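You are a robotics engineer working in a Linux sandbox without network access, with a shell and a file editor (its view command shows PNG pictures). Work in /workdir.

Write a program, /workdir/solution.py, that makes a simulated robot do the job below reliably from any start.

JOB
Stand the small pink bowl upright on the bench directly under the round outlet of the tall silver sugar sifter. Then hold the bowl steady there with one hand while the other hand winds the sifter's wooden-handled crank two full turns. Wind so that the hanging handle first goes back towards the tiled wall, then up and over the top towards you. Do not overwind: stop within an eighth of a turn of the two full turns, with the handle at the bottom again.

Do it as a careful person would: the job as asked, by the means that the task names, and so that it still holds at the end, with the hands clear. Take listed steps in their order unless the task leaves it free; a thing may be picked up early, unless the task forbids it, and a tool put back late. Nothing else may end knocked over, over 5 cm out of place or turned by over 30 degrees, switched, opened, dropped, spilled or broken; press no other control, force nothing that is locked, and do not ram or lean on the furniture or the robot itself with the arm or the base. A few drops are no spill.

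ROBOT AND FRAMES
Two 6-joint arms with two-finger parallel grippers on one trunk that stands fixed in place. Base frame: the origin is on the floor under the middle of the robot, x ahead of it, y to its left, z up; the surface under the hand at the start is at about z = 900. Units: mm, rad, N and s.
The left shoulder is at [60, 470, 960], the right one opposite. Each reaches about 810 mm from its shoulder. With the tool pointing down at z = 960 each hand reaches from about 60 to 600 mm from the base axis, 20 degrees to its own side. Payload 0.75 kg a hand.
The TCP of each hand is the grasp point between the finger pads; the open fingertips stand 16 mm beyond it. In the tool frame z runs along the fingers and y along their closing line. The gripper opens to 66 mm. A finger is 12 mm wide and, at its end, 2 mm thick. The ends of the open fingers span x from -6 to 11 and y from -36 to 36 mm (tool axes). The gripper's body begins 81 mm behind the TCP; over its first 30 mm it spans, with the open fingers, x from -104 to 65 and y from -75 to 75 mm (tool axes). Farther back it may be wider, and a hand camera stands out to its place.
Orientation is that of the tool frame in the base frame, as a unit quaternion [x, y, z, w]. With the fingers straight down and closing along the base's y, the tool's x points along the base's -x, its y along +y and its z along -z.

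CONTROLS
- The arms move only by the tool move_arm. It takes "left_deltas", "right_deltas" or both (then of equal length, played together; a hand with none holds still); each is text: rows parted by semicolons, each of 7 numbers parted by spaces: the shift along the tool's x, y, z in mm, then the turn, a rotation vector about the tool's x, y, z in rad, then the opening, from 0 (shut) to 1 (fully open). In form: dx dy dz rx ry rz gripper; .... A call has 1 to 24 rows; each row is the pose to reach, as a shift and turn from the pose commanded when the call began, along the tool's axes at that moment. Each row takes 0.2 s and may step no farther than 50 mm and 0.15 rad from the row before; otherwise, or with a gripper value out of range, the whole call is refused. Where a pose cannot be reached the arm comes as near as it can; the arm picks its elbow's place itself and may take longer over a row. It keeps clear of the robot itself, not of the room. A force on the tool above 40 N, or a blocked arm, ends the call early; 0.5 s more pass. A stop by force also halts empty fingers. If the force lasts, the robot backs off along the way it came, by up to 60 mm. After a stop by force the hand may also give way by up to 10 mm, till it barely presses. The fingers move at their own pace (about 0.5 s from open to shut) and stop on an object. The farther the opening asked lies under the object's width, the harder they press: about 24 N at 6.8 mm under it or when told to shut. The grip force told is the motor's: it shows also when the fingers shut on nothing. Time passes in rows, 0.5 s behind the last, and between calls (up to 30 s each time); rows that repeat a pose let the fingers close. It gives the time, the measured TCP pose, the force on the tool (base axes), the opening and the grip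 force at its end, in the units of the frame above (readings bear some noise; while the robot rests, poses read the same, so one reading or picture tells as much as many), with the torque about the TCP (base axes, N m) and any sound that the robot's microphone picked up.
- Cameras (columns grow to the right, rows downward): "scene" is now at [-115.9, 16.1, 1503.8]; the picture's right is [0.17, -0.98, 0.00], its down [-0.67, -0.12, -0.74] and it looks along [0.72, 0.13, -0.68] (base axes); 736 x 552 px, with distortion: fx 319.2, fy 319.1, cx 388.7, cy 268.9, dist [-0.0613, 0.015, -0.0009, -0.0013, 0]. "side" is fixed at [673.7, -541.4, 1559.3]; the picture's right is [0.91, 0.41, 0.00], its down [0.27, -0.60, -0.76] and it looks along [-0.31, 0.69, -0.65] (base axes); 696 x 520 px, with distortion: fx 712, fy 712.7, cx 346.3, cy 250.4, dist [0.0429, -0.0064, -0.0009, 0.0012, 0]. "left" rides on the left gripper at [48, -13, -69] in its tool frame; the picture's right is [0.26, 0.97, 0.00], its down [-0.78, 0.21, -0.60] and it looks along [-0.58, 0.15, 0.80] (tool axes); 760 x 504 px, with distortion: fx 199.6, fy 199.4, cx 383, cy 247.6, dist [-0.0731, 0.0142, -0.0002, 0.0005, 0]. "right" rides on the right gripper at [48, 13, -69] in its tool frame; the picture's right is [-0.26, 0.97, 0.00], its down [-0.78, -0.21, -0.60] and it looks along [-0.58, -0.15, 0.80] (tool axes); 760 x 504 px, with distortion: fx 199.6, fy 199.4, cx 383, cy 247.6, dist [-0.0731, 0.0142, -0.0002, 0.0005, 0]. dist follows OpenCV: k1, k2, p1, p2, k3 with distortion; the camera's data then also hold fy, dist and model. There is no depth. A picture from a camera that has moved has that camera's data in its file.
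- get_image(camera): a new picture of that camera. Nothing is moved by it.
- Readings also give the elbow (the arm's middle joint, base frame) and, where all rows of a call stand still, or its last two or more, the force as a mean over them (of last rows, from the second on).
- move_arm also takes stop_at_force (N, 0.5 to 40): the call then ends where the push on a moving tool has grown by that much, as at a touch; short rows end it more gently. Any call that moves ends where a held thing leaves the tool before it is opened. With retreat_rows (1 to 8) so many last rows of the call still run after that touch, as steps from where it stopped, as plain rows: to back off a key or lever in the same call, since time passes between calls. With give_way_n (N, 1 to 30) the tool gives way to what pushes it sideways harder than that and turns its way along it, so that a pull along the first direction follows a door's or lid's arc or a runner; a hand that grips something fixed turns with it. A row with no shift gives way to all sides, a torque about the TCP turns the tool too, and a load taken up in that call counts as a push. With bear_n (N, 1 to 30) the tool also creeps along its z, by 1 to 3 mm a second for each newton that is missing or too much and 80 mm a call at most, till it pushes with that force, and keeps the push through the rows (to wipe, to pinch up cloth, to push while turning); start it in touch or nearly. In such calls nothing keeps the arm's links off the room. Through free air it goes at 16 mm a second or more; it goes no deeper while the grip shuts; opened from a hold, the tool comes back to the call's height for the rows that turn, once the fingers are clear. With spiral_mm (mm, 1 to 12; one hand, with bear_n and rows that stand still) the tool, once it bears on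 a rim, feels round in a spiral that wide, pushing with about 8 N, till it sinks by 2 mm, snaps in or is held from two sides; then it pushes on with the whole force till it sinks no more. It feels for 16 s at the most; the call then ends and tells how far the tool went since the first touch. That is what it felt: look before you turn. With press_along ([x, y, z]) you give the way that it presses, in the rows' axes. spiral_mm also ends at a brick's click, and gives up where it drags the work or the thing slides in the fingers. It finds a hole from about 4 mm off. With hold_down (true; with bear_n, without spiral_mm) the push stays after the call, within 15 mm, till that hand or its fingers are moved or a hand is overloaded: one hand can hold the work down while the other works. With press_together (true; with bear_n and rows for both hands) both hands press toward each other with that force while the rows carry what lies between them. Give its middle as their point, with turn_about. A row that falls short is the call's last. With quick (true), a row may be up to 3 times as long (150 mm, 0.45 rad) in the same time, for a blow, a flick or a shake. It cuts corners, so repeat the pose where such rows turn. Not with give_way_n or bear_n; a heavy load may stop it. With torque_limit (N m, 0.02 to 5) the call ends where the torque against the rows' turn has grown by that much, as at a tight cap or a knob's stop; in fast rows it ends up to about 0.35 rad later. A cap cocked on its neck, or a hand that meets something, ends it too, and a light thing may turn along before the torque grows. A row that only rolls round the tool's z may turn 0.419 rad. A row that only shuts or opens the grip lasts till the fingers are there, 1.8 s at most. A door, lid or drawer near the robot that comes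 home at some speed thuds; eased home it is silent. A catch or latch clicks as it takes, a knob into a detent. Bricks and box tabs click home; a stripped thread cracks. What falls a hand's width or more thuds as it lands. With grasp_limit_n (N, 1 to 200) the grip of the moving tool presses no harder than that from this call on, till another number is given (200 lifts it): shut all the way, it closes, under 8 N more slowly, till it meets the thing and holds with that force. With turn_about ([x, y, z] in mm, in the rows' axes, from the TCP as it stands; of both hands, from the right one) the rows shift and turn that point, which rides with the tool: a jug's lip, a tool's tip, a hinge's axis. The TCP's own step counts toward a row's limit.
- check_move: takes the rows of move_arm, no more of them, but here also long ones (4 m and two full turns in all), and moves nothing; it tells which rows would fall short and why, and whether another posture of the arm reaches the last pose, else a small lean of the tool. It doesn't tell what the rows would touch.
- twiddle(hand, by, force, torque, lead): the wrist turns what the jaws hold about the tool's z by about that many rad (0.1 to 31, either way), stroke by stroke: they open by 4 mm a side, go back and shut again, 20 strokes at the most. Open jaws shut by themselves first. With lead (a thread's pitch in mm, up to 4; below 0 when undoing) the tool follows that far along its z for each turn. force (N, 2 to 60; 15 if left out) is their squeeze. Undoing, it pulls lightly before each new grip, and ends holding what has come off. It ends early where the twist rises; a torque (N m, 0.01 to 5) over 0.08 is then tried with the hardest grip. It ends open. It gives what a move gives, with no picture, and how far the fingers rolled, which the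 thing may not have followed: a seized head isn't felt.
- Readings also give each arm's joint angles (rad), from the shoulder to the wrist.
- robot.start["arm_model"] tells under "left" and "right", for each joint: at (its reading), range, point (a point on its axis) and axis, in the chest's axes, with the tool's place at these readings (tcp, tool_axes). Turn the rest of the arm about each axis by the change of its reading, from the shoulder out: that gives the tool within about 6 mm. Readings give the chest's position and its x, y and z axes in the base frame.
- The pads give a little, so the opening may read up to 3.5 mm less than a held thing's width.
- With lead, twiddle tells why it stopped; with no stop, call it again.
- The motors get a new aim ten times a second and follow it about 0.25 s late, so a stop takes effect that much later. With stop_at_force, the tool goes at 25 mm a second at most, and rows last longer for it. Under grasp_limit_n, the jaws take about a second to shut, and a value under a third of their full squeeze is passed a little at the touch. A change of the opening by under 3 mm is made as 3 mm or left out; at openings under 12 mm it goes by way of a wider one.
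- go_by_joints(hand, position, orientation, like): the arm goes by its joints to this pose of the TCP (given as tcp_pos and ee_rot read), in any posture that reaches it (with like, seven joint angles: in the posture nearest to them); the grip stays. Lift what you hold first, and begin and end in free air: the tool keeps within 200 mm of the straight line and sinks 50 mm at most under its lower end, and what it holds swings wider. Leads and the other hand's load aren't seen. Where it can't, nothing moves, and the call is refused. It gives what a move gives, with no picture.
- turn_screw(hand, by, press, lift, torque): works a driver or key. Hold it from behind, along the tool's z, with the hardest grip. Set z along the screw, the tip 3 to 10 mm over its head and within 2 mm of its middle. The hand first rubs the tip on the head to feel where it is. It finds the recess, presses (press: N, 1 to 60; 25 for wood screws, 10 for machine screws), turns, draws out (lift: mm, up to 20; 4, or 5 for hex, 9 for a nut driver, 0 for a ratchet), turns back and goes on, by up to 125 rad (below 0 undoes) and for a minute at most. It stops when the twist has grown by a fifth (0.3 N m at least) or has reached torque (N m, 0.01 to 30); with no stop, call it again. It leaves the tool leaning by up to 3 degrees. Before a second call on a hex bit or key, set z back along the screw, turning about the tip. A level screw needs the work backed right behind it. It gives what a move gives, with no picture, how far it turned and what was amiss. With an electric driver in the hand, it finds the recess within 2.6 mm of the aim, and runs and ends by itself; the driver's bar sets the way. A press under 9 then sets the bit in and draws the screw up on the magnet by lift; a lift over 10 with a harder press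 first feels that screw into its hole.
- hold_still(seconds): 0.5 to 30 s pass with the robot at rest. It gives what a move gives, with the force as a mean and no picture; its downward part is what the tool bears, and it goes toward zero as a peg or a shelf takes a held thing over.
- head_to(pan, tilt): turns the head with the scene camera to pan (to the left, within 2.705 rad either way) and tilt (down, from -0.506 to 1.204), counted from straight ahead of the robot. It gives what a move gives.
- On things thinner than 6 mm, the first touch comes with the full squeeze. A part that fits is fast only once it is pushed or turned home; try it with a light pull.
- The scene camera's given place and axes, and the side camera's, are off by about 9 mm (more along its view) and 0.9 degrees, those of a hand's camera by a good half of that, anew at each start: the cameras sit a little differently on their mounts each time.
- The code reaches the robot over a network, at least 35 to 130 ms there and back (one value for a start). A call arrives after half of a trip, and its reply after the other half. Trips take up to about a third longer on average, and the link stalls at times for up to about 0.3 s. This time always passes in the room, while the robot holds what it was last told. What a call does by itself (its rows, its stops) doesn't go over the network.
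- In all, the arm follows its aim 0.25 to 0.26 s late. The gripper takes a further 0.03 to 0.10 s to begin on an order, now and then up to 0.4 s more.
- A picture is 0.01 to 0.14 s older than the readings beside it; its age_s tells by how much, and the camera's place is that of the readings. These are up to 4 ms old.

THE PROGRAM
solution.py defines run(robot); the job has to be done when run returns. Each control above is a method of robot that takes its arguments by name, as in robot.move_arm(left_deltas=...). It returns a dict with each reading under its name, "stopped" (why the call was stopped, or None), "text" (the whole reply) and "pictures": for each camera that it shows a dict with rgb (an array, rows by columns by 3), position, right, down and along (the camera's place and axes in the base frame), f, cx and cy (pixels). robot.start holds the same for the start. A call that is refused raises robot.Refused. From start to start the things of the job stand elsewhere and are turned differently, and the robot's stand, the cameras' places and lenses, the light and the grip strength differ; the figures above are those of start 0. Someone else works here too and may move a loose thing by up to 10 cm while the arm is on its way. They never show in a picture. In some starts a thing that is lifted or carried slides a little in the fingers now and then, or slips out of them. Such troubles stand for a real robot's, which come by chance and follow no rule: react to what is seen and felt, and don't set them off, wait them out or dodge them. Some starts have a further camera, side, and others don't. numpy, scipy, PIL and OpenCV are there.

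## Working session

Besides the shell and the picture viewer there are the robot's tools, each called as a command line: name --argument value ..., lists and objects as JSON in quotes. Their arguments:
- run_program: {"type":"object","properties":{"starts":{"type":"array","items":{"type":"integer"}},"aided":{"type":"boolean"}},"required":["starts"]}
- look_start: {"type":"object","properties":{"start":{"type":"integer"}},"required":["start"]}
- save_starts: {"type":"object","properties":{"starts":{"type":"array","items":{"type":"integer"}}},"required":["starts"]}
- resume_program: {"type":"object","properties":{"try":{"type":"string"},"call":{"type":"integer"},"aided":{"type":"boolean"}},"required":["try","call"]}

Start 0 reads:
time_s: 0.0
left_tcp_pos: [280.8, 75.0, 1119.1]
left_ee_rot: [0.0, 1.0, 0.006, -0.003]
left_force: [-1.3, 2.0, -1.7]
left_ft_torque: [-0.11, -0.01, -0.02]
left_finger_gap: 66.0
left_gripper_force: 0.0
left_joint angles: [1.061, 0.415, 0.0, 0.785, 0.002, 1.955, 1.061]
left_elbow: [146.0, 317.1, 1210.0]
right_tcp_pos: [265.7, -117.2, 1119.0]
right_ee_rot: [0.0, 1.0, -0.006, -0.004]
right_force: [-0.1, -1.2, 0.5]
right_ft_torque: [0.01, 0.02, 0.01]
right_finger_gap: 66.0
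right_gripper_force: 0.0
right_joint angles: [1.042, 0.213, 0.0, 1.093, 0.002, 1.85, 1.042]
right_elbow: [121.0, -365.0, 1241.0]
chest position: [0.0, 0.0, 960.0]
chest axes: [[1.0, 0.0, 0.0], [0.0, 1.0, 0.0], [0.0, 0.0, 1.0]]
head pan, tilt: [0.175, 0.745]
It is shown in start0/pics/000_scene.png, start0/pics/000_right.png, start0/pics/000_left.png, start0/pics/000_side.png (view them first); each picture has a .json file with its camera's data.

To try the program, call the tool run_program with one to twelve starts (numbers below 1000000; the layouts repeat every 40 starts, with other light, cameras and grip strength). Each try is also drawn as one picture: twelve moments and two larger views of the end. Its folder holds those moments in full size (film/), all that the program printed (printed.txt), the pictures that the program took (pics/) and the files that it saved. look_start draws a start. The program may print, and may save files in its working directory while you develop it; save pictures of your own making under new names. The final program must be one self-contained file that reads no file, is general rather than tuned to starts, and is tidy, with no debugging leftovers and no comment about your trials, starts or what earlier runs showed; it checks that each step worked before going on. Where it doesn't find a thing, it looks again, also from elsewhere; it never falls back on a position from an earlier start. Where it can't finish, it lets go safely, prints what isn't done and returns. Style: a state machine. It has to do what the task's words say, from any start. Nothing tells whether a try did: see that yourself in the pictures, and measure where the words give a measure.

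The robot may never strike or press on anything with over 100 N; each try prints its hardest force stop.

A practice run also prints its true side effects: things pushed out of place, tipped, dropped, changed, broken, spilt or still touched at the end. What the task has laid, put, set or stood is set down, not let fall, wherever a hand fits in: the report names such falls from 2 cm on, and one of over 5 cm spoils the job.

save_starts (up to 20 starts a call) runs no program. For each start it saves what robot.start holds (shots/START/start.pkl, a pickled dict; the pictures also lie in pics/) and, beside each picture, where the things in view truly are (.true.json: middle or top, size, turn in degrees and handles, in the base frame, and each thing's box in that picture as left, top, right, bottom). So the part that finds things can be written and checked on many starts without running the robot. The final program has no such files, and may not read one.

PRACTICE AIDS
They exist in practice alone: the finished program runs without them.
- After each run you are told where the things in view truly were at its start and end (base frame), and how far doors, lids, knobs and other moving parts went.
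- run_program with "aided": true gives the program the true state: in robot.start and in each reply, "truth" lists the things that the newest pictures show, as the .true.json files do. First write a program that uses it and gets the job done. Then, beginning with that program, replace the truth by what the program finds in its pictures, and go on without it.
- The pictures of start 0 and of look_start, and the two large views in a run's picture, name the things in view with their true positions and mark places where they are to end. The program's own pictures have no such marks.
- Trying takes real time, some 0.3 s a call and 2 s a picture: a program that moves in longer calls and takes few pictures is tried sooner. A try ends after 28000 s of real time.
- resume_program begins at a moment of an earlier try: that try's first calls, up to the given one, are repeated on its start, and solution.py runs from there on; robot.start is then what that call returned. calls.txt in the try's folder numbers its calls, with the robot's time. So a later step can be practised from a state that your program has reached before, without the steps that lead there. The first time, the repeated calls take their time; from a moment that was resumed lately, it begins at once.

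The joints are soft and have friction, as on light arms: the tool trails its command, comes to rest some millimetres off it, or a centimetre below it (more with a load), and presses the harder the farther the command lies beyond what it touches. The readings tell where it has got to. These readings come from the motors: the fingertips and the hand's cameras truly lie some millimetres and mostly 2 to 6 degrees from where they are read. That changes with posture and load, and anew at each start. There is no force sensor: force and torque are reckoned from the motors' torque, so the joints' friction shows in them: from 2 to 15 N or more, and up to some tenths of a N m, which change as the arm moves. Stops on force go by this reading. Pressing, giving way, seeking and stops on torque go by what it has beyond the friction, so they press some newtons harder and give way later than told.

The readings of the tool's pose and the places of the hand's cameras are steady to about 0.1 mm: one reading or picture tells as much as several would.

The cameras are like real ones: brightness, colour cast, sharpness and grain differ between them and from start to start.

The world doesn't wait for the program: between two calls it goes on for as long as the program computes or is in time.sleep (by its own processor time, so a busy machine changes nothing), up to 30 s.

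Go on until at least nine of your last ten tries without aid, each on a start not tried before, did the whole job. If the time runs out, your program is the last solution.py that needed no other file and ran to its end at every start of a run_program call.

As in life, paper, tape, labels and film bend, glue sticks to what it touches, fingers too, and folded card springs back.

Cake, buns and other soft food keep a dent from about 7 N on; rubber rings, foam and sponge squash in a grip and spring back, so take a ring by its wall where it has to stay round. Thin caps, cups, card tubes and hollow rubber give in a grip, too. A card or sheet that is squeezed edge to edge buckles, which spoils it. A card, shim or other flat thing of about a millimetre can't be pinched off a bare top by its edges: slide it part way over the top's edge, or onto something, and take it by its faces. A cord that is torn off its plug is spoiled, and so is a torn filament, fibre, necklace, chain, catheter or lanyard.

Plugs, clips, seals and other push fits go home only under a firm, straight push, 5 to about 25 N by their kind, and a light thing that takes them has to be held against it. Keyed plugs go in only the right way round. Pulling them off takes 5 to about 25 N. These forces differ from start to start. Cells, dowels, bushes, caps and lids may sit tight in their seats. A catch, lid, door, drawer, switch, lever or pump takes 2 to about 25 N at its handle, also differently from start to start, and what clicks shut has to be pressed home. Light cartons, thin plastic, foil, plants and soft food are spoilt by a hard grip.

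```bash
cd /workdir; ls -laR . | head -60; cat start0/pics/*.json; nproc; free -g; python3 -c "import sys, cv2, scipy, numpy; print(sys.version, cv2.__version__, scipy.__version__, numpy.__version__)"
```

```text
.:
total 16
drwxr-xr-x  4 agent agent 4096 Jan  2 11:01 .
drwxr-xr-x 22 root  root  4096 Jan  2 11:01 ..
drwxr-xr-x  2 agent agent 4096 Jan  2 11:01 pics
drwxr-xr-x  3 agent agent 4096 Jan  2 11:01 start0

./pics:
total 8
drwxr-xr-x 2 agent agent 4096 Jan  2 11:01 .
drwxr-xr-x 4 agent agent 4096 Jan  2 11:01 ..

./start0:
total 12
drwxr-xr-x 3 agent agent 4096 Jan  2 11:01 .
drwxr-xr-x 4 agent agent 4096 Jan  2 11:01 ..
drwxr-xr-x 2 agent agent 4096 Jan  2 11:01 pics

./start0/pics:
total 1952
drwxr-xr-x 2 agent agent   4096 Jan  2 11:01 .
drwxr-xr-x 3 agent agent   4096 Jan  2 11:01 ..
-rw-r--r-- 1 agent agent    274 Jan  1  1970 000_left.json
-rw-r--r-- 1 agent agent 538027 Jan  1  1970 000_left.png
-rw-r--r-- 1 agent agent    278 Jan  1  1970 000_right.json
-rw-r--r-- 1 agent agent 457279 Jan  1  1970 000_right.png
-rw-r--r-- 1 agent agent    275 Jan  1  1970 000_scene.json
-rw-r--r-- 1 agent agent 458502 Jan  1  1970 000_scene.png
-rw-r--r-- 1 agent agent    275 Jan  1  1970 000_side.json
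-rw-r--r-- 1 agent agent 512701 Jan  1  1970 000_side.png
{"position": [233.1, 62.1, 1187.5], "right": [-0.2553, 0.9668, 0.0135], "down": [0.7805, 0.1979, 0.5929], "along": [0.5705, 0.1619, -0.8052], "f": 199.6, "cx": 383.0, "cy": 247.6, "fy": 199.4, "dist": [-0.0731, 0.0142, -0.0002, 0.0005, 0], "model": "radial", "age_s": 0.032}{"position": [216.7, -103.7, 1189.9], "right": [0.2569, 0.9663, -0.0147], "down": [0.7807, -0.1986, 0.5925], "along": [0.5697, -0.1636, -0.8055], "f": 199.6, "cx": 383.0, "cy": 247.6, "fy": 199.4, "dist": [-0.0731, 0.0142, -0.0002, 0.0005, 0], "model": "radial", "age_s": 0.037}{"position": [-115.9, 16.1, 1503.8], "right": [0.1737, -0.9848, 0.0], "down": [-0.6674, -0.1177, -0.7353], "along": [0.7242, 0.1277, -0.6777], "f": 319.2, "cx": 388.7, "cy": 268.9, "fy": 319.1, "dist": [-0.0613, 0.015, -0.0009, -0.0013, 0], "model": "radial", "age_s": 0.032}{"position": [673.7, -541.4, 1559.3], "right": [0.9133, 0.4072, 0.0], "down": [0.2663, -0.5972, -0.7566], "along": [-0.3081, 0.6911, -0.6538], "f": 712.0, "cx": 346.3, "cy": 250.4, "fy": 712.7, "dist": [0.0429, -0.0064, -0.0009, 0.0012, 0], "model": "radial", "age_s": 0.032}2
               total        used        free      shared  buff/cache   available
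Mem:               3           0           3           0           0           3
Swap:              0           0           0
3.13.15 (main, Aug  5 2026, 12:25:43) [GCC 15.3.0] 4.12.0 1.16.1 2.3.5
```

View /workdir/start0/pics/000_scene.png

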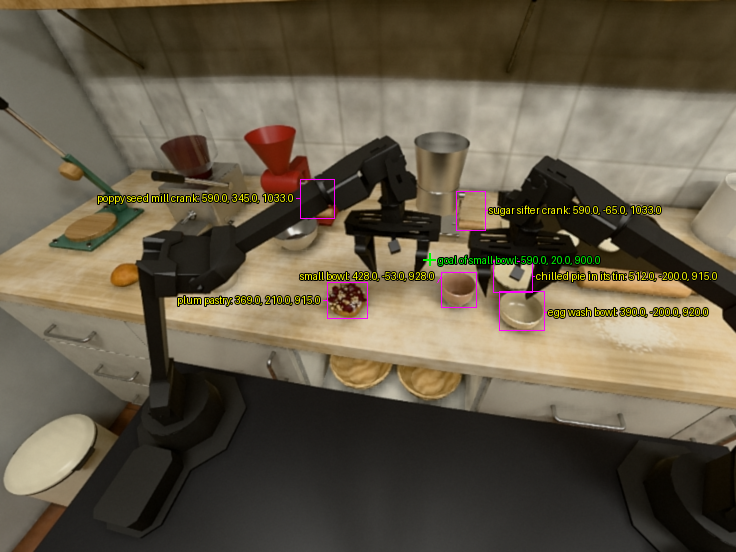

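View /workdir/start0/pics/000_side.png

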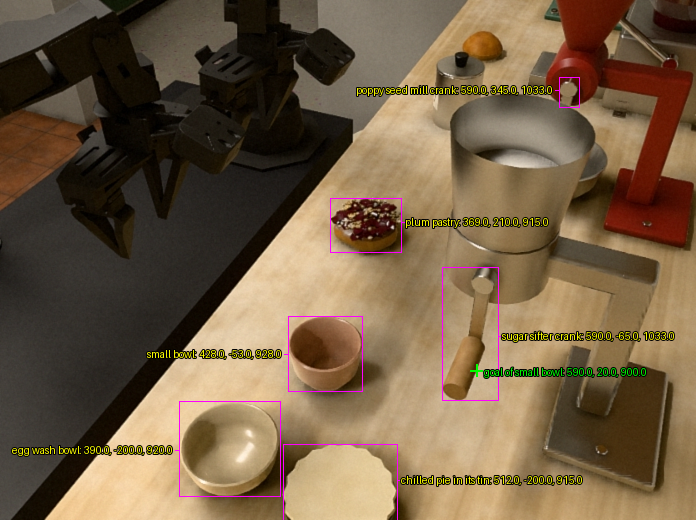

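View /workdir/start0/pics/000_left.png

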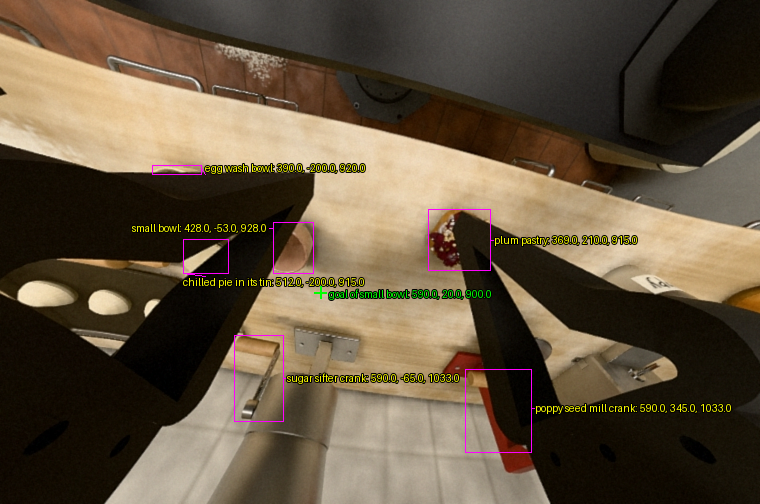

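View /workdir/start0/pics/000_right.png

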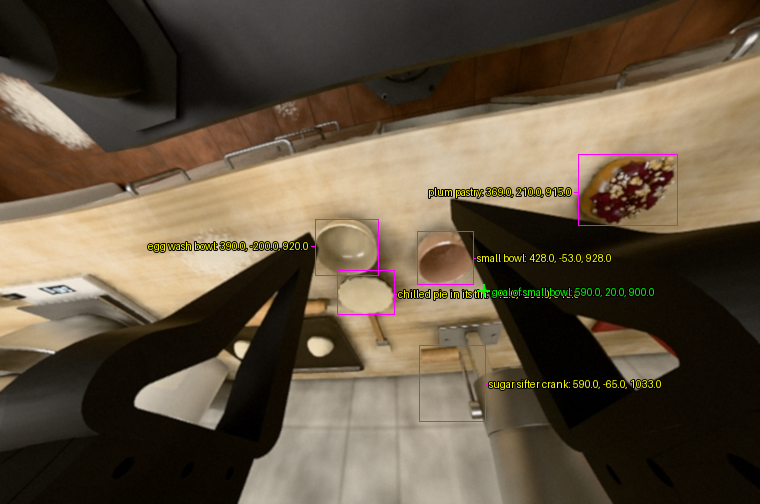

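save_starts --starts '[0,1,2,3,4,5,6,7,8,9,10,11,12,13,14,15,16,17,18,19]'

```text
shots/0: start.pkl, pics/000_scene.true.json, pics/000_right.true.json, pics/000_left.true.json, pics/000_side.true.json
shots/1: start.pkl, pics/000_scene.true.json, pics/000_right.true.json, pics/000_left.true.json, pics/000_side.true.json
shots/2: start.pkl, pics/000_scene.true.json, pics/000_right.true.json, pics/000_left.true.json, pics/000_side.true.json
shots/3: start.pkl, pics/000_scene.true.json, pics/000_right.true.json, pics/000_left.true.json, pics/000_side.true.json
shots/4: start.pkl, pics/000_scene.true.json, pics/000_right.true.json, pics/000_left.true.json, pics/000_side.true.json
shots/5: start.pkl, pics/000_scene.true.json, pics/000_right.true.json, pics/000_left.true.json, pics/000_side.true.json
shots/6: start.pkl, pics/000_scene.true.json, pics/000_right.true.json, pics/000_left.true.json, pics/000_side.true.json
shots/7: start.pkl, pics/000_scene.true.json, pics/000_right.true.json, pics/000_left.true.json, pics/000_side.true.json
shots/8: start.pkl, pics/000_scene.true.json, pics/000_right.true.json, pics/000_left.true.json, pics/000_side.true.json
shots/9: start.pkl, pics/000_scene.true.json, pics/000_right.true.json, pics/000_left.true.json, pics/000_side.true.json
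shots/10: start.pkl, pics/000_scene.true.json, pics/000_right.true.json, pics/000_left.true.json, pics/000_side.true.json
shots/11: start.pkl, pics/000_scene.true.json, pics/000_right.true.json, pics/000_left.true.json, pics/000_side.true.json
shots/12: start.pkl, pics/000_scene.true.json, pics/000_right.true.json, pics/000_left.true.json, pics/000_side.true.json
shots/13: start.pkl, pics/000_scene.true.json, pics/000_right.true.json, pics/000_left.true.json, pics/000_side.true.json
shots/14: start.pkl, pics/000_scene.true.json, pics/000_right.true.json, pics/000_left.true.json, pics/000_side.true.json
shots/15: start.pkl, pics/000_scene.true.json, pics/000_right.true.json, pics/000_left.true.json, pics/000_side.true.json
shots/16: start.pkl, pics/000_scene.true.json, pics/000_right.true.json, pics/000_left.true.json, pics/000_side.true.json
shots/17: start.pkl, pics/000_scene.true.json, pics/000_right.true.json, pics/000_left.true.json, pics/000_side.true.json
shots/18: start.pkl, pics/000_scene.true.json, pics/000_right.true.json, pics/000_left.true.json, pics/000_side.true.json
shots/19: start.pkl, pics/000_scene.true.json, pics/000_right.true.json, pics/000_left.true.json, pics/000_side.true.json
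```

```bash
cd /workdir; ls shots shots/0 shots/0/pics; cat shots/0/pics/*scene*.true.json; python3 -c "
import pickle
d=pickle.load(open('shots/0/start.pkl','rb'))
for k,v in d.items():
    if k!='pictures': print(k,':',v)
for k,v in d['pictures'].items():
    print(k,{a:b for a,b in v.items() if a!='rgb'})
"
```

```text
shots:
0
1
10
11
12
13
14
15
16
17
18
19
2
3
4
5
6
7
8
9

shots/0:
pics
start.pkl

shots/0/pics:
000_left.json
000_left.png
000_left.true.json
000_right.json
000_right.png
000_right.true.json
000_scene.json
000_scene.png
000_scene.true.json
000_side.json
000_side.png
000_side.true.json
{"time_s": 0.0, "things": [{"name": "small bowl", "centre": [428.0, -53.0, 928.0], "size": [84.0, 84.0, 56.0], "yaw": 69.0, "tilt": 0, "foot_top_z": [900.0, 956.0], "box": [441, 272, 476, 307]}, {"name": "sugar sifter stand", "top": [590.0, 20.0, 900.0], "size": [140.0, 140.0], "yaw": -180.0}, {"name": "sugar sifter crank", "centre": [590.0, -65.0, 1033.0], "handles": [[590.0, -78.0, 1015.0]], "moves": "turns", "axis": [0.0, -1.0, 0.0], "pivot": [590.0, -33.0, 1100.0], "now": 0.0, "shut_open": [0.0, 360.0], "box": [456, 191, 485, 230]}, {"name": "egg wash bowl", "centre": [390.0, -200.0, 920.0], "size": [100.0, 100.0, 41.0], "yaw": 180.0, "tilt": 0, "foot_top_z": [900.0, 941.0], "box": [499, 291, 544, 330]}, {"name": "plum pastry", "centre": [369.0, 210.0, 915.0], "corners": [[393.0, 169.0, 909.0], [395.0, 251.0, 922.0], [349.0, 248.0, 927.0], [325.0, 187.0, 931.0]], "top_z": 934.0, "box": [327, 282, 367, 318]}, {"name": "chilled pie in its tin", "centre": [512.0, -200.0, 915.0], "size": [110.0, 110.0, 30.0], "yaw": 180.0, "tilt": 0, "foot_top_z": [900.0, 930.0], "box": [493, 261, 532, 292]}, {"name": "poppy seed mill crank", "centre": [590.0, 345.0, 1033.0], "handles":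 [[590.0, 332.0, 1015.0]], "moves": "turns", "axis": [0.0, -1.0, 0.0], "pivot": [590.0, 377.0, 1100.0], "now": 0.0, "shut_open": [0.0, 360.0], "box": [300, 179, 334, 218]}]}stopped : None
text : time_s: 0.0
left_tcp_pos: [280.8, 75.0, 1119.1]
left_ee_rot: [0.0, 1.0, 0.006, -0.003]
left_force: [-1.3, 2.0, -1.7]
left_ft_torque: [-0.11, -0.01, -0.02]
left_finger_gap: 66.0
left_gripper_force: 0.0
left_joint angles: [1.061, 0.415, 0.0, 0.785, 0.002, 1.955, 1.061]
left_elbow: [146.0, 317.1, 1210.0]
right_tcp_pos: [265.7, -117.2, 1119.0]
right_ee_rot: [0.0, 1.0, -0.006, -0.004]
right_force: [-0.1, -1.2, 0.5]
right_ft_torque: [0.01, 0.02, 0.01]
right_finger_gap: 66.0
right_gripper_force: 0.0
right_joint angles: [1.042, 0.213, 0.0, 1.093, 0.002, 1.85, 1.042]
right_elbow: [121.0, -365.0, 1241.0]
chest position: [0.0, 0.0, 960.0]
chest axes: [[1.0, 0.0, 0.0], [0.0, 1.0, 0.0], [0.0, 0.0, 1.0]]
head pan, tilt: [0.175, 0.745]
time_s : 0.0
left_tcp_pos : [280.8, 75.0, 1119.1]
left_ee_rot : [0.0, 1.0, 0.006, -0.003]
left_force : [-1.3, 2.0, -1.7]
left_ft_torque : [-0.11, -0.01, -0.02]
left_finger_gap : 66.0
left_gripper_force : 0.0
left_joint angles : [1.061, 0.415, 0.0, 0.785, 0.002, 1.955, 1.061]
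left_elbow : [146.0, 317.1, 1210.0]
right_tcp_pos : [265.7, -117.2, 1119.0]
right_ee_rot : [0.0, 1.0, -0.006, -0.004]
right_force : [-0.1, -1.2, 0.5]
right_ft_torque : [0.01, 0.02, 0.01]
right_finger_gap : 66.0
right_gripper_force : 0.0
right_joint angles : [1.042, 0.213, 0.0, 1.093, 0.002, 1.85, 1.042]
right_elbow : [121.0, -365.0, 1241.0]
chest position : [0.0, 0.0, 960.0]
chest axes : [[1.0, 0.0, 0.0], [0.0, 1.0, 0.0], [0.0, 0.0, 1.0]]
head pan, tilt : [0.175, 0.745]
arm_model : {'left': {'at': [1.06064, 0.41626, 0.00017, 0.78487, 0.0014, 1.95512, 1.06029], 'range': [[-3.05433, 3.05433], [-1.81514, 1.22173], [0.0, 0.0], [0.03491, 3.10669], [-3.05433, 3.05433], [-1.8326, 2.19911], [-3.05433, 3.05433]], 'point': [[60.0, 470.0, -48.0], [60.0, 470.0, 0.0], [60.0, 470.0, 0.0], [145.8, 316.6, 250.3], [236.9, 153.9, 322.6], [282.4, 72.5, 358.7], [281.6, 73.8, 254.0]], 'axis': [[0.0, 0.0, -1.0], [0.8726, 0.4884, 0.0], [0.0, 0.0, 0.0], [0.8726, 0.4884, 0.0], [-0.4554, 0.8137, -0.3614], [0.8729, 0.4879, -0.0012], [0.0082, -0.0122, 0.9999]], 'slides': [False, False, False, False, False, False, False], 'tcp': [280.9, 75.0, 159.0], 'tool_axes': [[-1.0, -0.0001, 0.0074], [0.0, 0.9999, 0.0122], [-0.0074, 0.0122, -0.9999]]}, 'right': {'at': [1.04249, 0.21363, 0.0, 1.09327, 0.0014, 1.85022, 1.04266], 'range': [[-3.05433, 3.05433], [-1.81514, 1.22173], [0.0, 0.0], [0.03491, 3.10669], [-3.05433, 3.05433], [-1.8326, 2.19911], [-3.05433, 3.05433]], 'point': [[60.0, -470.0, -48.1], [60.0, -470.0, 0.0], [60.0, -470.0, 0.0], [121.4, -364.8, 280.5], [218.7, -198.0, 332.7], [267.4, -114.6, 358.8], [266.4, -116.0, 254.0]], 'axis': [[0.0, 0.0, 1.0], [-0.8637, 0.5041, 0.0], [0.0, 0.0, 0.0], [-0.8637, 0.5041, 0.0], [0.4866, 0.8338, 0.2608], [-0.8639, 0.5037, 0.0014], [-0.009, -0.0128, -0.9999]], 'slides':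 [False, False, False, False, False, False, False], 'tcp': [265.7, -117.2, 159.1], 'tool_axes': [[-1.0, 0.0006, 0.0082], [0.0005, 0.9999, -0.0128], [-0.0082, -0.0128, -0.9999]]}}
scene {'position': array([-115.9,   16.1, 1503.8]), 'right': array([ 0.1737, -0.9848,  0.    ]), 'down': array([-0.6674, -0.1177, -0.7353]), 'along': array([ 0.7242,  0.1277, -0.6777]), 'f': 319.2, 'cx': 388.7, 'cy': 268.9, 'fy': 319.1, 'dist': array([-0.0613,  0.015 , -0.0009, -0.0013,  0.    ]), 'model': 'radial', 'age_s': 0.032}
right {'position': array([ 216.7, -103.7, 1189.9]), 'right': array([ 0.2569,  0.9663, -0.0147]), 'down': array([ 0.7807, -0.1986,  0.5925]), 'along': array([ 0.5697, -0.1636, -0.8055]), 'f': 199.6, 'cx': 383.0, 'cy': 247.6, 'fy': 199.4, 'dist': array([-0.0731,  0.0142, -0.0002,  0.0005,  0.    ]), 'model': 'radial', 'age_s': 0.037}
left {'position': array([ 233.1,   62.1, 1187.5]), 'right': array([-0.2553,  0.9668,  0.0135]), 'down': array([0.7805, 0.1979, 0.5929]), 'along': array([ 0.5705,  0.1619, -0.8052]), 'f': 199.6, 'cx': 383.0, 'cy': 247.6, 'fy': 199.4, 'dist': array([-0.0731,  0.0142, -0.0002,  0.0005,  0.    ]), 'model': 'radial', 'age_s': 0.032}
side {'position': array([ 673.7, -541.4, 1559.3]), 'right': array([0.9133, 0.4072, 0.    ]), 'down': array([ 0.2663, -0.5972, -0.7566]), 'along': array([-0.3081,  0.6911, -0.6538]), 'f': 712.0, 'cx': 346.3, 'cy': 250.4, 'fy': 712.7, 'dist': array([ 0.0429, -0.0064, -0.0009,  0.0012,  0.    ]), 'model': 'radial', 'age_s': 0.032}
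```

save_starts --starts '[20,21,22,23,24,25,26,27,28,29,30,31,32,33,34,35,36,37,38,39]'

```text
shots/20: start.pkl, pics/000_scene.true.json, pics/000_right.true.json, pics/000_left.true.json, pics/000_side.true.json
shots/21: start.pkl, pics/000_scene.true.json, pics/000_right.true.json, pics/000_left.true.json, pics/000_side.true.json
shots/22: start.pkl, pics/000_scene.true.json, pics/000_right.true.json, pics/000_left.true.json, pics/000_side.true.json
shots/23: start.pkl, pics/000_scene.true.json, pics/000_right.true.json, pics/000_left.true.json, pics/000_side.true.json
shots/24: start.pkl, pics/000_scene.true.json, pics/000_right.true.json, pics/000_left.true.json, pics/000_side.true.json
shots/25: start.pkl, pics/000_scene.true.json, pics/000_right.true.json, pics/000_left.true.json, pics/000_side.true.json
shots/26: start.pkl, pics/000_scene.true.json, pics/000_right.true.json, pics/000_left.true.json, pics/000_side.true.json
shots/27: start.pkl, pics/000_scene.true.json, pics/000_right.true.json, pics/000_left.true.json, pics/000_side.true.json
shots/28: start.pkl, pics/000_scene.true.json, pics/000_right.true.json, pics/000_left.true.json, pics/000_side.true.json
shots/29: start.pkl, pics/000_scene.true.json, pics/000_right.true.json, pics/000_left.true.json, pics/000_side.true.json
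shots/30: start.pkl, pics/000_scene.true.json, pics/000_right.true.json, pics/000_left.true.json, pics/000_side.true.json
shots/31: start.pkl, pics/000_scene.true.json, pics/000_right.true.json, pics/000_left.true.json, pics/000_side.true.json
shots/32: start.pkl, pics/000_scene.true.json, pics/000_right.true.json, pics/000_left.true.json, pics/000_side.true.json
shots/33: start.pkl, pics/000_scene.true.json, pics/000_right.true.json, pics/000_left.true.json, pics/000_side.true.json
shots/34: start.pkl, pics/000_scene.true.json, pics/000_right.true.json, pics/000_left.true.json, pics/000_side.true.json
shots/35: start.pkl, pics/000_scene.true.json, pics/000_right.true.json, pics/000_left.true.json, pics/000_side.true.json
shots/36: start.pkl, pics/000_scene.true.json, pics/000_right.true.json, pics/000_left.true.json, pics/000_side.true.json
shots/37: start.pkl, pics/000_scene.true.json, pics/000_right.true.json, pics/000_left.true.json, pics/000_side.true.json
shots/38: start.pkl, pics/000_scene.true.json, pics/000_right.true.json, pics/000_left.true.json, pics/000_side.true.json
shots/39: start.pkl, pics/000_scene.true.json, pics/000_right.true.json, pics/000_left.true.json, pics/000_side.true.json
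```

```bash
cd /workdir; mkdir -p dev; cat > dev/summ.py <<'E'
import pickle, json, glob, sys
import numpy as np
for s in range(40):
    try: d=pickle.load(open(f'shots/{s}/start.pkl','rb'))
    except Exception as e: continue
    th={}
    for f in glob.glob(f'shots/{s}/pics/*.true.json'):
        for t in json.load(open(f))['things']: th[t['name']]=t
    b=th.get('small bowl',{}); st=th.get('sugar sifter stand',{}); c=th.get('sugar sifter crank',{})
    print(s,list(d['pictures'])[3:], 'bowl',b.get('centre'),b.get('size'),'stand',st.get('top'),st.get('yaw'),'crank',c.get('pivot'),c.get('handles'),c.get('axis'),c.get('now'))
    print('      ',d['left_tcp_pos'],d['right_tcp_pos'],d['head pan, tilt'],d['chest position'],[(k,t.get('centre')) for k,t in th.items() if k not in('small bowl','sugar sifter stand','sugar sifter crank')])
E
python3 dev/summ.py
```

```text
0 ['side'] bowl [428.0, -53.0, 928.0] [84.0, 84.0, 56.0] stand [590.0, 20.0, 900.0] -180.0 crank [590.0, -33.0, 1100.0] [[590.0, -78.0, 1015.0]] [0.0, -1.0, 0.0] 0.0
       [280.8, 75.0, 1119.1] [265.7, -117.2, 1119.0] [0.175, 0.745] [0.0, 0.0, 960.0] [('egg wash bowl', [390.0, -200.0, 920.0]), ('plum pastry', [369.0, 210.0, 915.0]), ('chilled pie in its tin', [512.0, -200.0, 915.0]), ('poppy seed mill crank', [590.0, 345.0, 1033.0])]
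1 ['side'] bowl [436.0, 62.0, 928.0] [84.0, 84.0, 56.0] stand [590.0, 20.0, 900.0] -180.0 crank [590.0, -33.0, 1100.0] [[590.0, -78.0, 1015.0]] [0.0, -1.0, 0.0] 0.0
       [277.5, 85.8, 1119.3] [263.7, -120.3, 1119.7] [-0.066, 0.698] [0.3, 0.0, 960.2] [('egg wash bowl', [390.0, -200.0, 920.0]), ('plum pastry', [369.0, 210.0, 915.0]), ('chilled pie in its tin', [512.0, -200.0, 915.0]), ('poppy seed mill crank', [590.0, 345.0, 1033.0])]
2 ['side'] bowl [320.0, 41.0, 928.0] [84.0, 84.0, 56.0] stand [590.0, 120.0, 900.0] 180.0 crank [590.0, 67.0, 1100.0] [[590.0, 22.0, 1015.0]] [0.0, -1.0, 0.0] 0.0
       [295.6, 196.0, 1120.7] [281.8, -67.4, 1118.8] [0.216, 0.824] [0.1, -0.1, 960.1] [('egg wash bowl', [390.0, -100.0, 920.0]), ('plum pastry', [369.0, 310.0, 915.0]), ('chilled pie in its tin', [512.0, -100.0, 915.0]), ('poppy seed mill crank', [590.0, 445.0, 1033.0]), ('rolling pin', [530.0, -400.0, 928.0])]
3 ['side'] bowl [605.0, 58.0, 928.0] [84.0, 84.0, 56.0] stand [690.0, 70.0, 900.0] -180.0 crank [690.0, 17.0, 1100.0] [[690.0, -28.0, 1015.0]] [0.0, -1.0, 0.0] 0.0
       [268.2, 110.5, 1120.3] [278.3, -81.9, 1119.5] [0.232, 0.454] [0.0, 0.1, 959.9] [('egg wash bowl', [490.0, -150.0, 920.0]), ('plum pastry', [469.0, 260.0, 915.0]), ('chilled pie in its tin', [612.0, -150.0, 915.0])]
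4 ['side'] bowl [412.0, 85.0, 928.0] [84.0, 84.0, 56.0] stand [590.0, 120.0, 900.0] 180.0 crank [590.0, 67.0, 1100.0] [[590.0, 22.0, 1015.0]] [0.0, -1.0, 0.0] 0.0
       [301.0, 187.6, 1120.2] [279.9, -77.9, 1119.5] [0.143, 0.805] [0.1, 0.1, 959.9] [('egg wash bowl', [390.0, -100.0, 920.0]), ('plum pastry', [369.0, 310.0, 915.0]), ('chilled pie in its tin', [512.0, -100.0, 915.0]), ('poppy seed mill crank', [590.0, 445.0, 1033.0])]
5 ['side'] bowl [491.0, 74.0, 928.0] [84.0, 84.0, 56.0] stand [590.0, 20.0, 900.0] 180.0 crank [590.0, -33.0, 1100.0] [[590.0, -78.0, 1015.0]] [0.0, -1.0, 0.0] 0.0
       [261.9, 125.2, 1119.8] [265.4, -118.4, 1119.5] [0.105, 0.784] [0.1, -0.0, 960.0] [('plum pastry', [369.0, 210.0, 915.0]), ('egg wash bowl', [390.0, -200.0, 920.0]), ('chilled pie in its tin', [512.0, -200.0, 915.0]), ('poppy seed mill crank', [590.0, 345.0, 1033.0])]
6 ['side'] bowl [329.0, -61.0, 928.0] [84.0, 84.0, 56.0] stand [590.0, 20.0, 900.0] -180.0 crank [590.0, -33.0, 1100.0] [[590.0, -78.0, 1015.0]] [0.0, -1.0, 0.0] 0.0
       [278.1, 83.4, 1119.4] [264.4, -118.4, 1119.8] [0.204, 0.894] [0.1, -0.0, 960.0] [('egg wash bowl', [390.0, -200.0, 920.0]), ('plum pastry', [369.0, 210.0, 915.0]), ('chilled pie in its tin', [512.0, -200.0, 915.0]), ('poppy seed mill crank', [590.0, 345.0, 1033.0])]
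7 ['side'] bowl [337.0, -56.0, 928.0] [84.0, 84.0, 56.0] stand [590.0, 20.0, 900.0] -180.0 crank [590.0, -33.0, 1100.0] [[590.0, -78.0, 1015.0]] [0.0, -1.0, 0.0] 0.0
       [281.4, 71.8, 1118.2] [295.4, -195.5, 1120.4] [0.251, 0.649] [-0.0, 0.0, 960.2] [('egg wash bowl', [390.0, -200.0, 920.0]), ('plum pastry', [369.0, 210.0, 915.0]), ('chilled pie in its tin', [512.0, -200.0, 915.0]), ('poppy seed mill crank', [590.0, 345.0, 1033.0]), ('rolling pin', [530.0, -500.0, 928.0])]
8 ['side'] bowl [380.0, 189.0, 928.0] [84.0, 84.0, 56.0] stand [640.0, 120.0, 900.0] 180.0 crank [640.0, 67.0, 1100.0] [[640.0, 22.0, 1015.0]] [0.0, -1.0, 0.0] 0.0
       [314.0, 163.8, 1120.4] [276.4, -88.3, 1119.4] [0.021, 0.637] [-0.1, 0.1, 960.1] [('egg wash bowl', [440.0, -100.0, 920.0]), ('plum pastry', [419.0, 310.0, 915.0]), ('chilled pie in its tin', [562.0, -100.0, 915.0]), ('poppy seed mill crank', [640.0, 445.0, 1033.0])]
9 ['side'] bowl [312.0, 144.0, 928.0] [84.0, 84.0, 56.0] stand [590.0, 70.0, 900.0] 180.0 crank [590.0, 17.0, 1100.0] [[590.0, -28.0, 1015.0]] [0.0, -1.0, 0.0] 0.0
       [269.6, 108.4, 1146.5] [265.4, -117.0, 1120.1] [0.192, 0.609] [-0.1, -0.1, 959.9] [('egg wash bowl', [390.0, -150.0, 920.0]), ('plum pastry', [369.0, 260.0, 915.0]), ('chilled pie in its tin', [512.0, -150.0, 915.0]), ('poppy seed mill crank', [590.0, 395.0, 1033.0])]
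10 ['side'] bowl [391.0, -53.0, 928.0] [84.0, 84.0, 56.0] stand [640.0, 20.0, 900.0] 180.0 crank [640.0, -33.0, 1100.0] [[640.0, -78.0, 1015.0]] [0.0, -1.0, 0.0] 0.0
       [274.3, 97.1, 1118.7] [261.5, -125.0, 1153.3] [0.168, 0.759] [-0.0, 0.1, 960.1] [('plum pastry', [419.0, 210.0, 915.0]), ('egg wash bowl', [440.0, -200.0, 920.0]), ('chilled pie in its tin', [562.0, -200.0, 915.0]), ('poppy seed mill crank', [640.0, 345.0, 1033.0])]
11 ['side'] bowl [404.0, 3.0, 928.0] [84.0, 84.0, 56.0] stand [640.0, 70.0, 900.0] -180.0 crank [640.0, 17.0, 1100.0] [[640.0, -28.0, 1015.0]] [0.0, -1.0, 0.0] 0.0
       [276.7, 89.5, 1119.9] [261.6, -125.0, 1120.2] [0.18, 0.681] [-0.0, 0.2, 959.8] [('egg wash bowl', [440.0, -150.0, 920.0]), ('plum pastry', [419.0, 260.0, 915.0]), ('chilled pie in its tin', [562.0, -150.0, 915.0])]
12 ['side'] bowl [500.0, 113.0, 928.0] [84.0, 84.0, 56.0] stand [690.0, 120.0, 900.0] 180.0 crank [690.0, 67.0, 1100.0] [[690.0, 22.0, 1015.0]] [0.0, -1.0, 0.0] 0.0
       [301.3, 186.8, 1143.0] [283.7, -63.1, 1118.7] [0.005, 0.553] [0.1, -0.1, 960.1] [('egg wash bowl', [490.0, -100.0, 920.0]), ('plum pastry', [469.0, 310.0, 915.0]), ('chilled pie in its tin', [612.0, -100.0, 915.0])]
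13 ['side'] bowl [479.0, 102.0, 928.0] [84.0, 84.0, 56.0] stand [640.0, 120.0, 900.0] -180.0 crank [640.0, 67.0, 1100.0] [[640.0, 22.0, 1015.0]] [0.0, -1.0, 0.0] 0.0
       [299.3, 189.8, 1119.7] [280.7, -74.2, 1118.6] [-0.216, 0.702] [-0.1, 0.1, 960.0] [('egg wash bowl', [440.0, -100.0, 920.0]), ('plum pastry', [419.0, 310.0, 915.0]), ('chilled pie in its tin', [562.0, -100.0, 915.0]), ('poppy seed mill crank', [640.0, 445.0, 1033.0])]
14 ['side'] bowl [383.0, -18.0, 928.0] [84.0, 84.0, 56.0] stand [590.0, 20.0, 900.0] 180.0 crank [590.0, -33.0, 1100.0] [[590.0, -78.0, 1015.0]] [0.0, -1.0, 0.0] 0.0
       [281.5, 72.6, 1118.8] [312.7, -166.1, 1120.9] [-0.248, 0.702] [-0.1, -0.0, 959.9] [('egg wash bowl', [390.0, -200.0, 920.0]), ('plum pastry', [369.0, 210.0, 915.0]), ('chilled pie in its tin', [512.0, -200.0, 915.0]), ('poppy seed mill crank', [590.0, 345.0, 1033.0]), ('rolling pin', [530.0, -500.0, 928.0]), ('glazing brush', [685.0, -210.0, 906.0])]
15 ['side'] bowl [490.0, 146.0, 928.0] [84.0, 84.0, 56.0] stand [590.0, 20.0, 900.0] 180.0 crank [590.0, -33.0, 1100.0] [[590.0, -78.0, 1015.0]] [0.0, -1.0, 0.0] 0.0
       [262.9, 123.5, 1150.9] [273.9, -94.8, 1118.9] [-0.037, 0.73] [0.1, -0.1, 960.0] [('egg wash bowl', [390.0, -200.0, 920.0]), ('plum pastry', [369.0, 210.0, 915.0]), ('chilled pie in its tin', [512.0, -200.0, 915.0]), ('poppy seed mill crank', [590.0, 345.0, 1033.0])]
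16 ['side'] bowl [351.0, 135.0, 928.0] [84.0, 84.0, 56.0] stand [590.0, 120.0, 900.0] 180.0 crank [590.0, 67.0, 1100.0] [[590.0, 22.0, 1015.0]] [0.0, -1.0, 0.0] 0.0
       [297.2, 193.6, 1140.9] [274.5, -93.7, 1119.6] [-0.045, 0.63] [-0.0, -0.2, 959.8] [('egg wash bowl', [390.0, -100.0, 920.0]), ('plum pastry', [369.0, 310.0, 915.0]), ('chilled pie in its tin', [512.0, -100.0, 915.0]), ('poppy seed mill crank', [590.0, 445.0, 1033.0]), ('rolling pin', [530.0, -400.0, 928.0])]
17 ['side'] bowl [439.0, 63.0, 928.0] [84.0, 84.0, 56.0] stand [640.0, 70.0, 900.0] -180.0 crank [640.0, 17.0, 1100.0] [[640.0, -28.0, 1015.0]] [0.0, -1.0, 0.0] 0.0
       [313.7, 166.4, 1120.0] [262.0, -124.5, 1119.7] [-0.12, 0.745] [-0.0, -0.1, 960.2] [('plum pastry', [419.0, 260.0, 915.0]), ('egg wash bowl', [440.0, -150.0, 920.0]), ('chilled pie in its tin', [562.0, -150.0, 915.0]), ('poppy seed mill crank', [640.0, 395.0, 1033.0])]
18 ['side'] bowl [417.0, 18.0, 928.0] [84.0, 84.0, 56.0] stand [640.0, 70.0, 900.0] 180.0 crank [640.0, 17.0, 1100.0] [[640.0, -28.0, 1015.0]] [0.0, -1.0, 0.0] 0.0
       [265.7, 116.4, 1119.2] [266.4, -114.9, 1119.2] [0.298, 0.714] [0.1, 0.1, 960.0] [('egg wash bowl', [440.0, -150.0, 920.0]), ('plum pastry', [419.0, 260.0, 915.0]), ('chilled pie in its tin', [562.0, -150.0, 915.0])]
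19 ['side'] bowl [337.0, 113.0, 928.0] [84.0, 84.0, 56.0] stand [640.0, 70.0, 900.0] 180.0 crank [640.0, 17.0, 1100.0] [[640.0, -28.0, 1015.0]] [0.0, -1.0, 0.0] 0.0
       [301.3, 187.1, 1120.4] [278.6, -80.9, 1119.5] [0.101, 0.604] [0.1, 0.2, 960.0] [('plum pastry', [419.0, 260.0, 915.0]), ('egg wash bowl', [440.0, -150.0, 920.0]), ('chilled pie in its tin', [562.0, -150.0, 915.0]), ('poppy seed mill crank', [640.0, 395.0, 1033.0])]
20 ['side'] bowl [602.0, 29.0, 928.0] [84.0, 84.0, 56.0] stand [690.0, 70.0, 900.0] 180.0 crank [690.0, 17.0, 1100.0] [[690.0, -28.0, 1015.0]] [0.0, -1.0, 0.0] 0.0
       [256.6, 136.7, 1149.6] [271.0, -104.7, 1119.7] [-0.195, 0.778] [-0.0, 0.1, 960.1] [('egg wash bowl', [490.0, -150.0, 920.0]), ('plum pastry', [469.0, 260.0, 915.0]), ('chilled pie in its tin', [612.0, -150.0, 915.0])]
21 ['side'] bowl [385.0, 102.0, 928.0] [84.0, 84.0, 56.0] stand [590.0, 70.0, 900.0] 180.0 crank [590.0, 17.0, 1100.0] [[590.0, -28.0, 1015.0]] [0.0, -1.0, 0.0] 0.0
       [302.7, 184.5, 1120.5] [268.5, -110.8, 1119.8] [0.143, 0.773] [-0.1, -0.0, 960.2] [('plum pastry', [369.0, 260.0, 915.0]), ('egg wash bowl', [390.0, -150.0, 920.0]), ('chilled pie in its tin', [512.0, -150.0, 915.0]), ('poppy seed mill crank', [590.0, 395.0, 1033.0])]
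22 ['side'] bowl [390.0, 88.0, 928.0] [84.0, 84.0, 56.0] stand [640.0, 70.0, 900.0] 180.0 crank [640.0, 17.0, 1100.0] [[640.0, -28.0, 1015.0]] [0.0, -1.0, 0.0] 0.0
       [313.3, 166.8, 1119.6] [272.9, -99.6, 1120.3] [0.192, 0.742] [-0.1, -0.0, 959.9] [('plum pastry', [419.0, 260.0, 915.0]), ('egg wash bowl', [440.0, -150.0, 920.0]), ('chilled pie in its tin', [562.0, -150.0, 915.0]), ('poppy seed mill crank', [640.0, 395.0, 1033.0])]
23 ['side'] bowl [552.0, 70.0, 928.0] [84.0, 84.0, 56.0] stand [690.0, 70.0, 900.0] 180.0 crank [690.0, 17.0, 1100.0] [[690.0, -28.0, 1015.0]] [0.0, -1.0, 0.0] 0.0
       [309.5, 173.0, 1119.4] [274.6, -94.4, 1118.7] [0.271, 0.653] [0.0, -0.1, 959.9] [('plum pastry', [469.0, 260.0, 915.0]), ('egg wash bowl', [490.0, -150.0, 920.0]), ('chilled pie in its tin', [612.0, -150.0, 915.0])]
24 ['side'] bowl [465.0, 100.0, 928.0] [84.0, 84.0, 56.0] stand [690.0, 120.0, 900.0] -180.0 crank [690.0, 67.0, 1100.0] [[690.0, 22.0, 1015.0]] [0.0, -1.0, 0.0] 0.0
       [258.7, 132.2, 1119.7] [273.4, -97.3, 1119.8] [0.346, 0.637] [-0.1, -0.0, 959.9] [('egg wash bowl', [490.0, -100.0, 920.0]), ('plum pastry', [469.0, 310.0, 915.0]), ('chilled pie in its tin', [612.0, -100.0, 915.0])]
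25 ['side'] bowl [433.0, 66.0, 928.0] [84.0, 84.0, 56.0] stand [590.0, 20.0, 900.0] -180.0 crank [590.0, -33.0, 1100.0] [[590.0, -78.0, 1015.0]] [0.0, -1.0, 0.0] 0.0
       [277.3, 83.7, 1119.4] [261.4, -126.1, 1120.0] [-0.223, 0.754] [0.1, 0.1, 960.0] [('egg wash bowl', [390.0, -200.0, 920.0]), ('plum pastry', [369.0, 210.0, 915.0]), ('chilled pie in its tin', [512.0, -200.0, 915.0]), ('poppy seed mill crank', [590.0, 345.0, 1033.0])]
26 ['side'] bowl [545.0, 70.0, 928.0] [84.0, 84.0, 56.0] stand [640.0, 120.0, 900.0] 180.0 crank [640.0, 67.0, 1100.0] [[640.0, 22.0, 1015.0]] [0.0, -1.0, 0.0] 0.0
       [314.0, 165.6, 1120.4] [283.0, -64.4, 1118.3] [0.222, 0.686] [-0.1, -0.0, 960.0] [('egg wash bowl', [440.0, -100.0, 920.0]), ('plum pastry', [419.0, 310.0, 915.0]), ('chilled pie in its tin', [562.0, -100.0, 915.0]), ('poppy seed mill crank', [640.0, 445.0, 1033.0])]
27 ['side'] bowl [432.0, 100.0, 928.0] [84.0, 84.0, 56.0] stand [640.0, 120.0, 900.0] -180.0 crank [640.0, 67.0, 1100.0] [[640.0, 22.0, 1015.0]] [0.0, -1.0, 0.0] 0.0
       [305.6, 179.9, 1120.0] [273.6, -96.1, 1119.5] [0.258, 0.742] [-0.1, -0.1, 959.9] [('egg wash bowl', [440.0, -100.0, 920.0]), ('plum pastry', [419.0, 310.0, 915.0]), ('chilled pie in its tin', [562.0, -100.0, 915.0]), ('poppy seed mill crank', [640.0, 445.0, 1033.0])]
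28 ['side'] bowl [387.0, 56.0, 928.0] [84.0, 84.0, 56.0] stand [590.0, 70.0, 900.0] 180.0 crank [590.0, 17.0, 1100.0] [[590.0, -28.0, 1015.0]] [0.0, -1.0, 0.0] 0.0
       [267.2, 111.7, 1119.8] [259.5, -129.6, 1119.1] [0.22, 0.785] [0.0, -0.1, 960.0] [('egg wash bowl', [390.0, -150.0, 920.0]), ('plum pastry', [369.0, 260.0, 915.0]), ('chilled pie in its tin', [512.0, -150.0, 915.0]), ('poppy seed mill crank', [590.0, 395.0, 1033.0])]
29 ['side'] bowl [295.0, 86.0, 928.0] [84.0, 84.0, 56.0] stand [590.0, 20.0, 900.0] 180.0 crank [590.0, -33.0, 1100.0] [[590.0, -78.0, 1015.0]] [0.0, -1.0, 0.0] 0.0
       [278.4, 83.2, 1118.9] [273.2, -98.6, 1119.7] [-0.044, 0.873] [-0.0, -0.0, 960.0] [('egg wash bowl', [390.0, -200.0, 920.0]), ('plum pastry', [369.0, 210.0, 915.0]), ('chilled pie in its tin', [512.0, -200.0, 915.0]), ('poppy seed mill crank', [590.0, 345.0, 1033.0])]
30 ['side'] bowl [502.0, 109.0, 928.0] [84.0, 84.0, 56.0] stand [640.0, 70.0, 900.0] -180.0 crank [640.0, 17.0, 1100.0] [[640.0, -28.0, 1015.0]] [0.0, -1.0, 0.0] 0.0
       [312.1, 168.0, 1120.4] [267.3, -112.9, 1119.8] [-0.169, 0.773] [0.0, 0.1, 960.1] [('plum pastry', [419.0, 260.0, 915.0]), ('egg wash bowl', [440.0, -150.0, 920.0]), ('chilled pie in its tin', [562.0, -150.0, 915.0]), ('poppy seed mill crank', [640.0, 395.0, 1033.0])]
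31 ['side'] bowl [551.0, -87.0, 928.0] [84.0, 84.0, 56.0] stand [640.0, -130.0, 900.0] 180.0 crank [640.0, -183.0, 1100.0] [[640.0, -228.0, 1015.0]] [0.0, -1.0, 0.0] 0.0
       [396.9, 469.3, 1116.9] [291.3, -202.5, 1120.2] [-0.187, 0.813] [-0.1, -0.0, 959.8] [('poppy seed tin lid', [440.0, 420.0, 1010.0]), ('poppy seed tin', [440.0, 420.0, 950.0]), ('jam filler lever', [608.0, 547.0, 1108.0]), ('egg wash bowl', [440.0, -350.0, 920.0]), ('bread roll', [410.0, 700.0, 917.0]), ('plum pastry', [419.0, 60.0, 915.0]), ('small steel bowl', [640.0, 280.0, 930.0]), ('chilled pie in its tin', [562.0, -350.0, 915.0]), ('poppy seed mill crank', [640.0, 195.0, 1033.0])]
32 ['side'] bowl [525.0, 46.0, 928.0] [84.0, 84.0, 56.0] stand [640.0, 120.0, 900.0] 180.0 crank [640.0, 67.0, 1100.0] [[640.0, 22.0, 1015.0]] [0.0, -1.0, 0.0] 0.0
       [303.2, 183.4, 1120.5] [282.5, -66.5, 1119.5] [0.199, 0.663] [0.0, 0.2, 960.0] [('egg wash bowl', [440.0, -100.0, 920.0]), ('plum pastry', [419.0, 310.0, 915.0]), ('chilled pie in its tin', [562.0, -100.0, 915.0]), ('poppy seed mill crank', [640.0, 445.0, 1033.0])]
33 ['side'] bowl [580.0, 74.0, 928.0] [84.0, 84.0, 56.0] stand [690.0, 70.0, 900.0] 180.0 crank [690.0, 17.0, 1100.0] [[690.0, -28.0, 1015.0]] [0.0, -1.0, 0.0] 0.0
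       [250.7, 659.2, 1114.2] [279.9, -77.5, 1119.4] [0.12, 0.538] [-0.0, -0.1, 960.1] [('poppy seed tin lid', [490.0, 620.0, 1010.0]), ('poppy seed tin', [490.0, 620.0, 950.0]), ('egg wash bowl', [490.0, -150.0, 920.0]), ('bread roll', [460.0, 900.0, 917.0]), ('chilled pie in its tin', [612.0, -150.0, 915.0]), ('jam filler lever', [658.0, 747.0, 1108.0]), ('plum pastry', [469.0, 260.0, 915.0])]
34 ['side'] bowl [411.0, -20.0, 928.0] [84.0, 84.0, 56.0] stand [640.0, 20.0, 900.0] -180.0 crank [640.0, -33.0, 1100.0] [[640.0, -78.0, 1015.0]] [0.0, -1.0, 0.0] 0.0
       [270.9, 105.9, 1149.4] [260.4, -127.1, 1120.1] [0.176, 0.667] [0.1, 0.0, 959.9] [('egg wash bowl', [440.0, -200.0, 920.0]), ('plum pastry', [419.0, 210.0, 915.0]), ('chilled pie in its tin', [562.0, -200.0, 915.0])]
35 ['side'] bowl [341.0, 69.0, 928.0] [84.0, 84.0, 56.0] stand [640.0, 70.0, 900.0] 180.0 crank [640.0, 17.0, 1100.0] [[640.0, -28.0, 1015.0]] [0.0, -1.0, 0.0] 0.0
       [268.7, 110.3, 1120.3] [265.3, -119.3, 1142.8] [0.12, 0.778] [-0.0, -0.1, 960.1] [('plum pastry', [419.0, 260.0, 915.0]), ('egg wash bowl', [440.0, -150.0, 920.0]), ('chilled pie in its tin', [562.0, -150.0, 915.0])]
36 ['side'] bowl [398.0, 13.0, 928.0] [84.0, 84.0, 56.0] stand [640.0, 20.0, 900.0] 180.0 crank [640.0, -33.0, 1100.0] [[640.0, -78.0, 1015.0]] [0.0, -1.0, 0.0] 0.0
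       [268.2, 111.9, 1119.8] [258.3, -132.7, 1119.7] [0.298, 0.623] [0.1, -0.0, 960.1] [('plum pastry', [419.0, 210.0, 915.0]), ('egg wash bowl', [440.0, -200.0, 920.0]), ('chilled pie in its tin', [562.0, -200.0, 915.0])]
37 ['side'] bowl [385.0, 156.0, 928.0] [84.0, 84.0, 56.0] stand [690.0, 120.0, 900.0] 180.0 crank [690.0, 67.0, 1100.0] [[690.0, 22.0, 1015.0]] [0.0, -1.0, 0.0] 0.0
       [287.4, 208.3, 1120.7] [285.8, -50.8, 1119.6] [0.391, 0.812] [-0.0, 0.2, 959.8] [('egg wash bowl', [490.0, -100.0, 920.0]), ('plum pastry', [469.0, 310.0, 915.0]), ('chilled pie in its tin', [612.0, -100.0, 915.0])]
38 ['side'] bowl [412.0, 75.0, 928.0] [84.0, 84.0, 56.0] stand [640.0, 70.0, 900.0] 180.0 crank [640.0, 17.0, 1100.0] [[640.0, -28.0, 1015.0]] [0.0, -1.0, 0.0] 0.0
       [308.4, 175.5, 1120.2] [279.8, -78.3, 1119.4] [-0.267, 0.73] [0.0, -0.1, 959.9] [('plum pastry', [419.0, 260.0, 915.0]), ('egg wash bowl', [440.0, -150.0, 920.0]), ('chilled pie in its tin', [562.0, -150.0, 915.0]), ('poppy seed mill crank', [640.0, 395.0, 1033.0])]
39 ['side'] bowl [422.0, 44.0, 928.0] [84.0, 84.0, 56.0] stand [590.0, 120.0, 900.0] -180.0 crank [590.0, 67.0, 1100.0] [[590.0, 22.0, 1015.0]] [0.0, -1.0, 0.0] 0.0
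       [295.9, 195.7, 1120.8] [282.8, -66.1, 1119.2] [0.014, 0.682] [0.1, -0.0, 959.9] [('egg wash bowl', [390.0, -100.0, 920.0]), ('plum pastry', [369.0, 310.0, 915.0]), ('chilled pie in its tin', [512.0, -100.0, 915.0]), ('poppy seed mill crank', [590.0, 445.0, 1033.0]), ('rolling pin', [530.0, -400.0, 928.0])]
```

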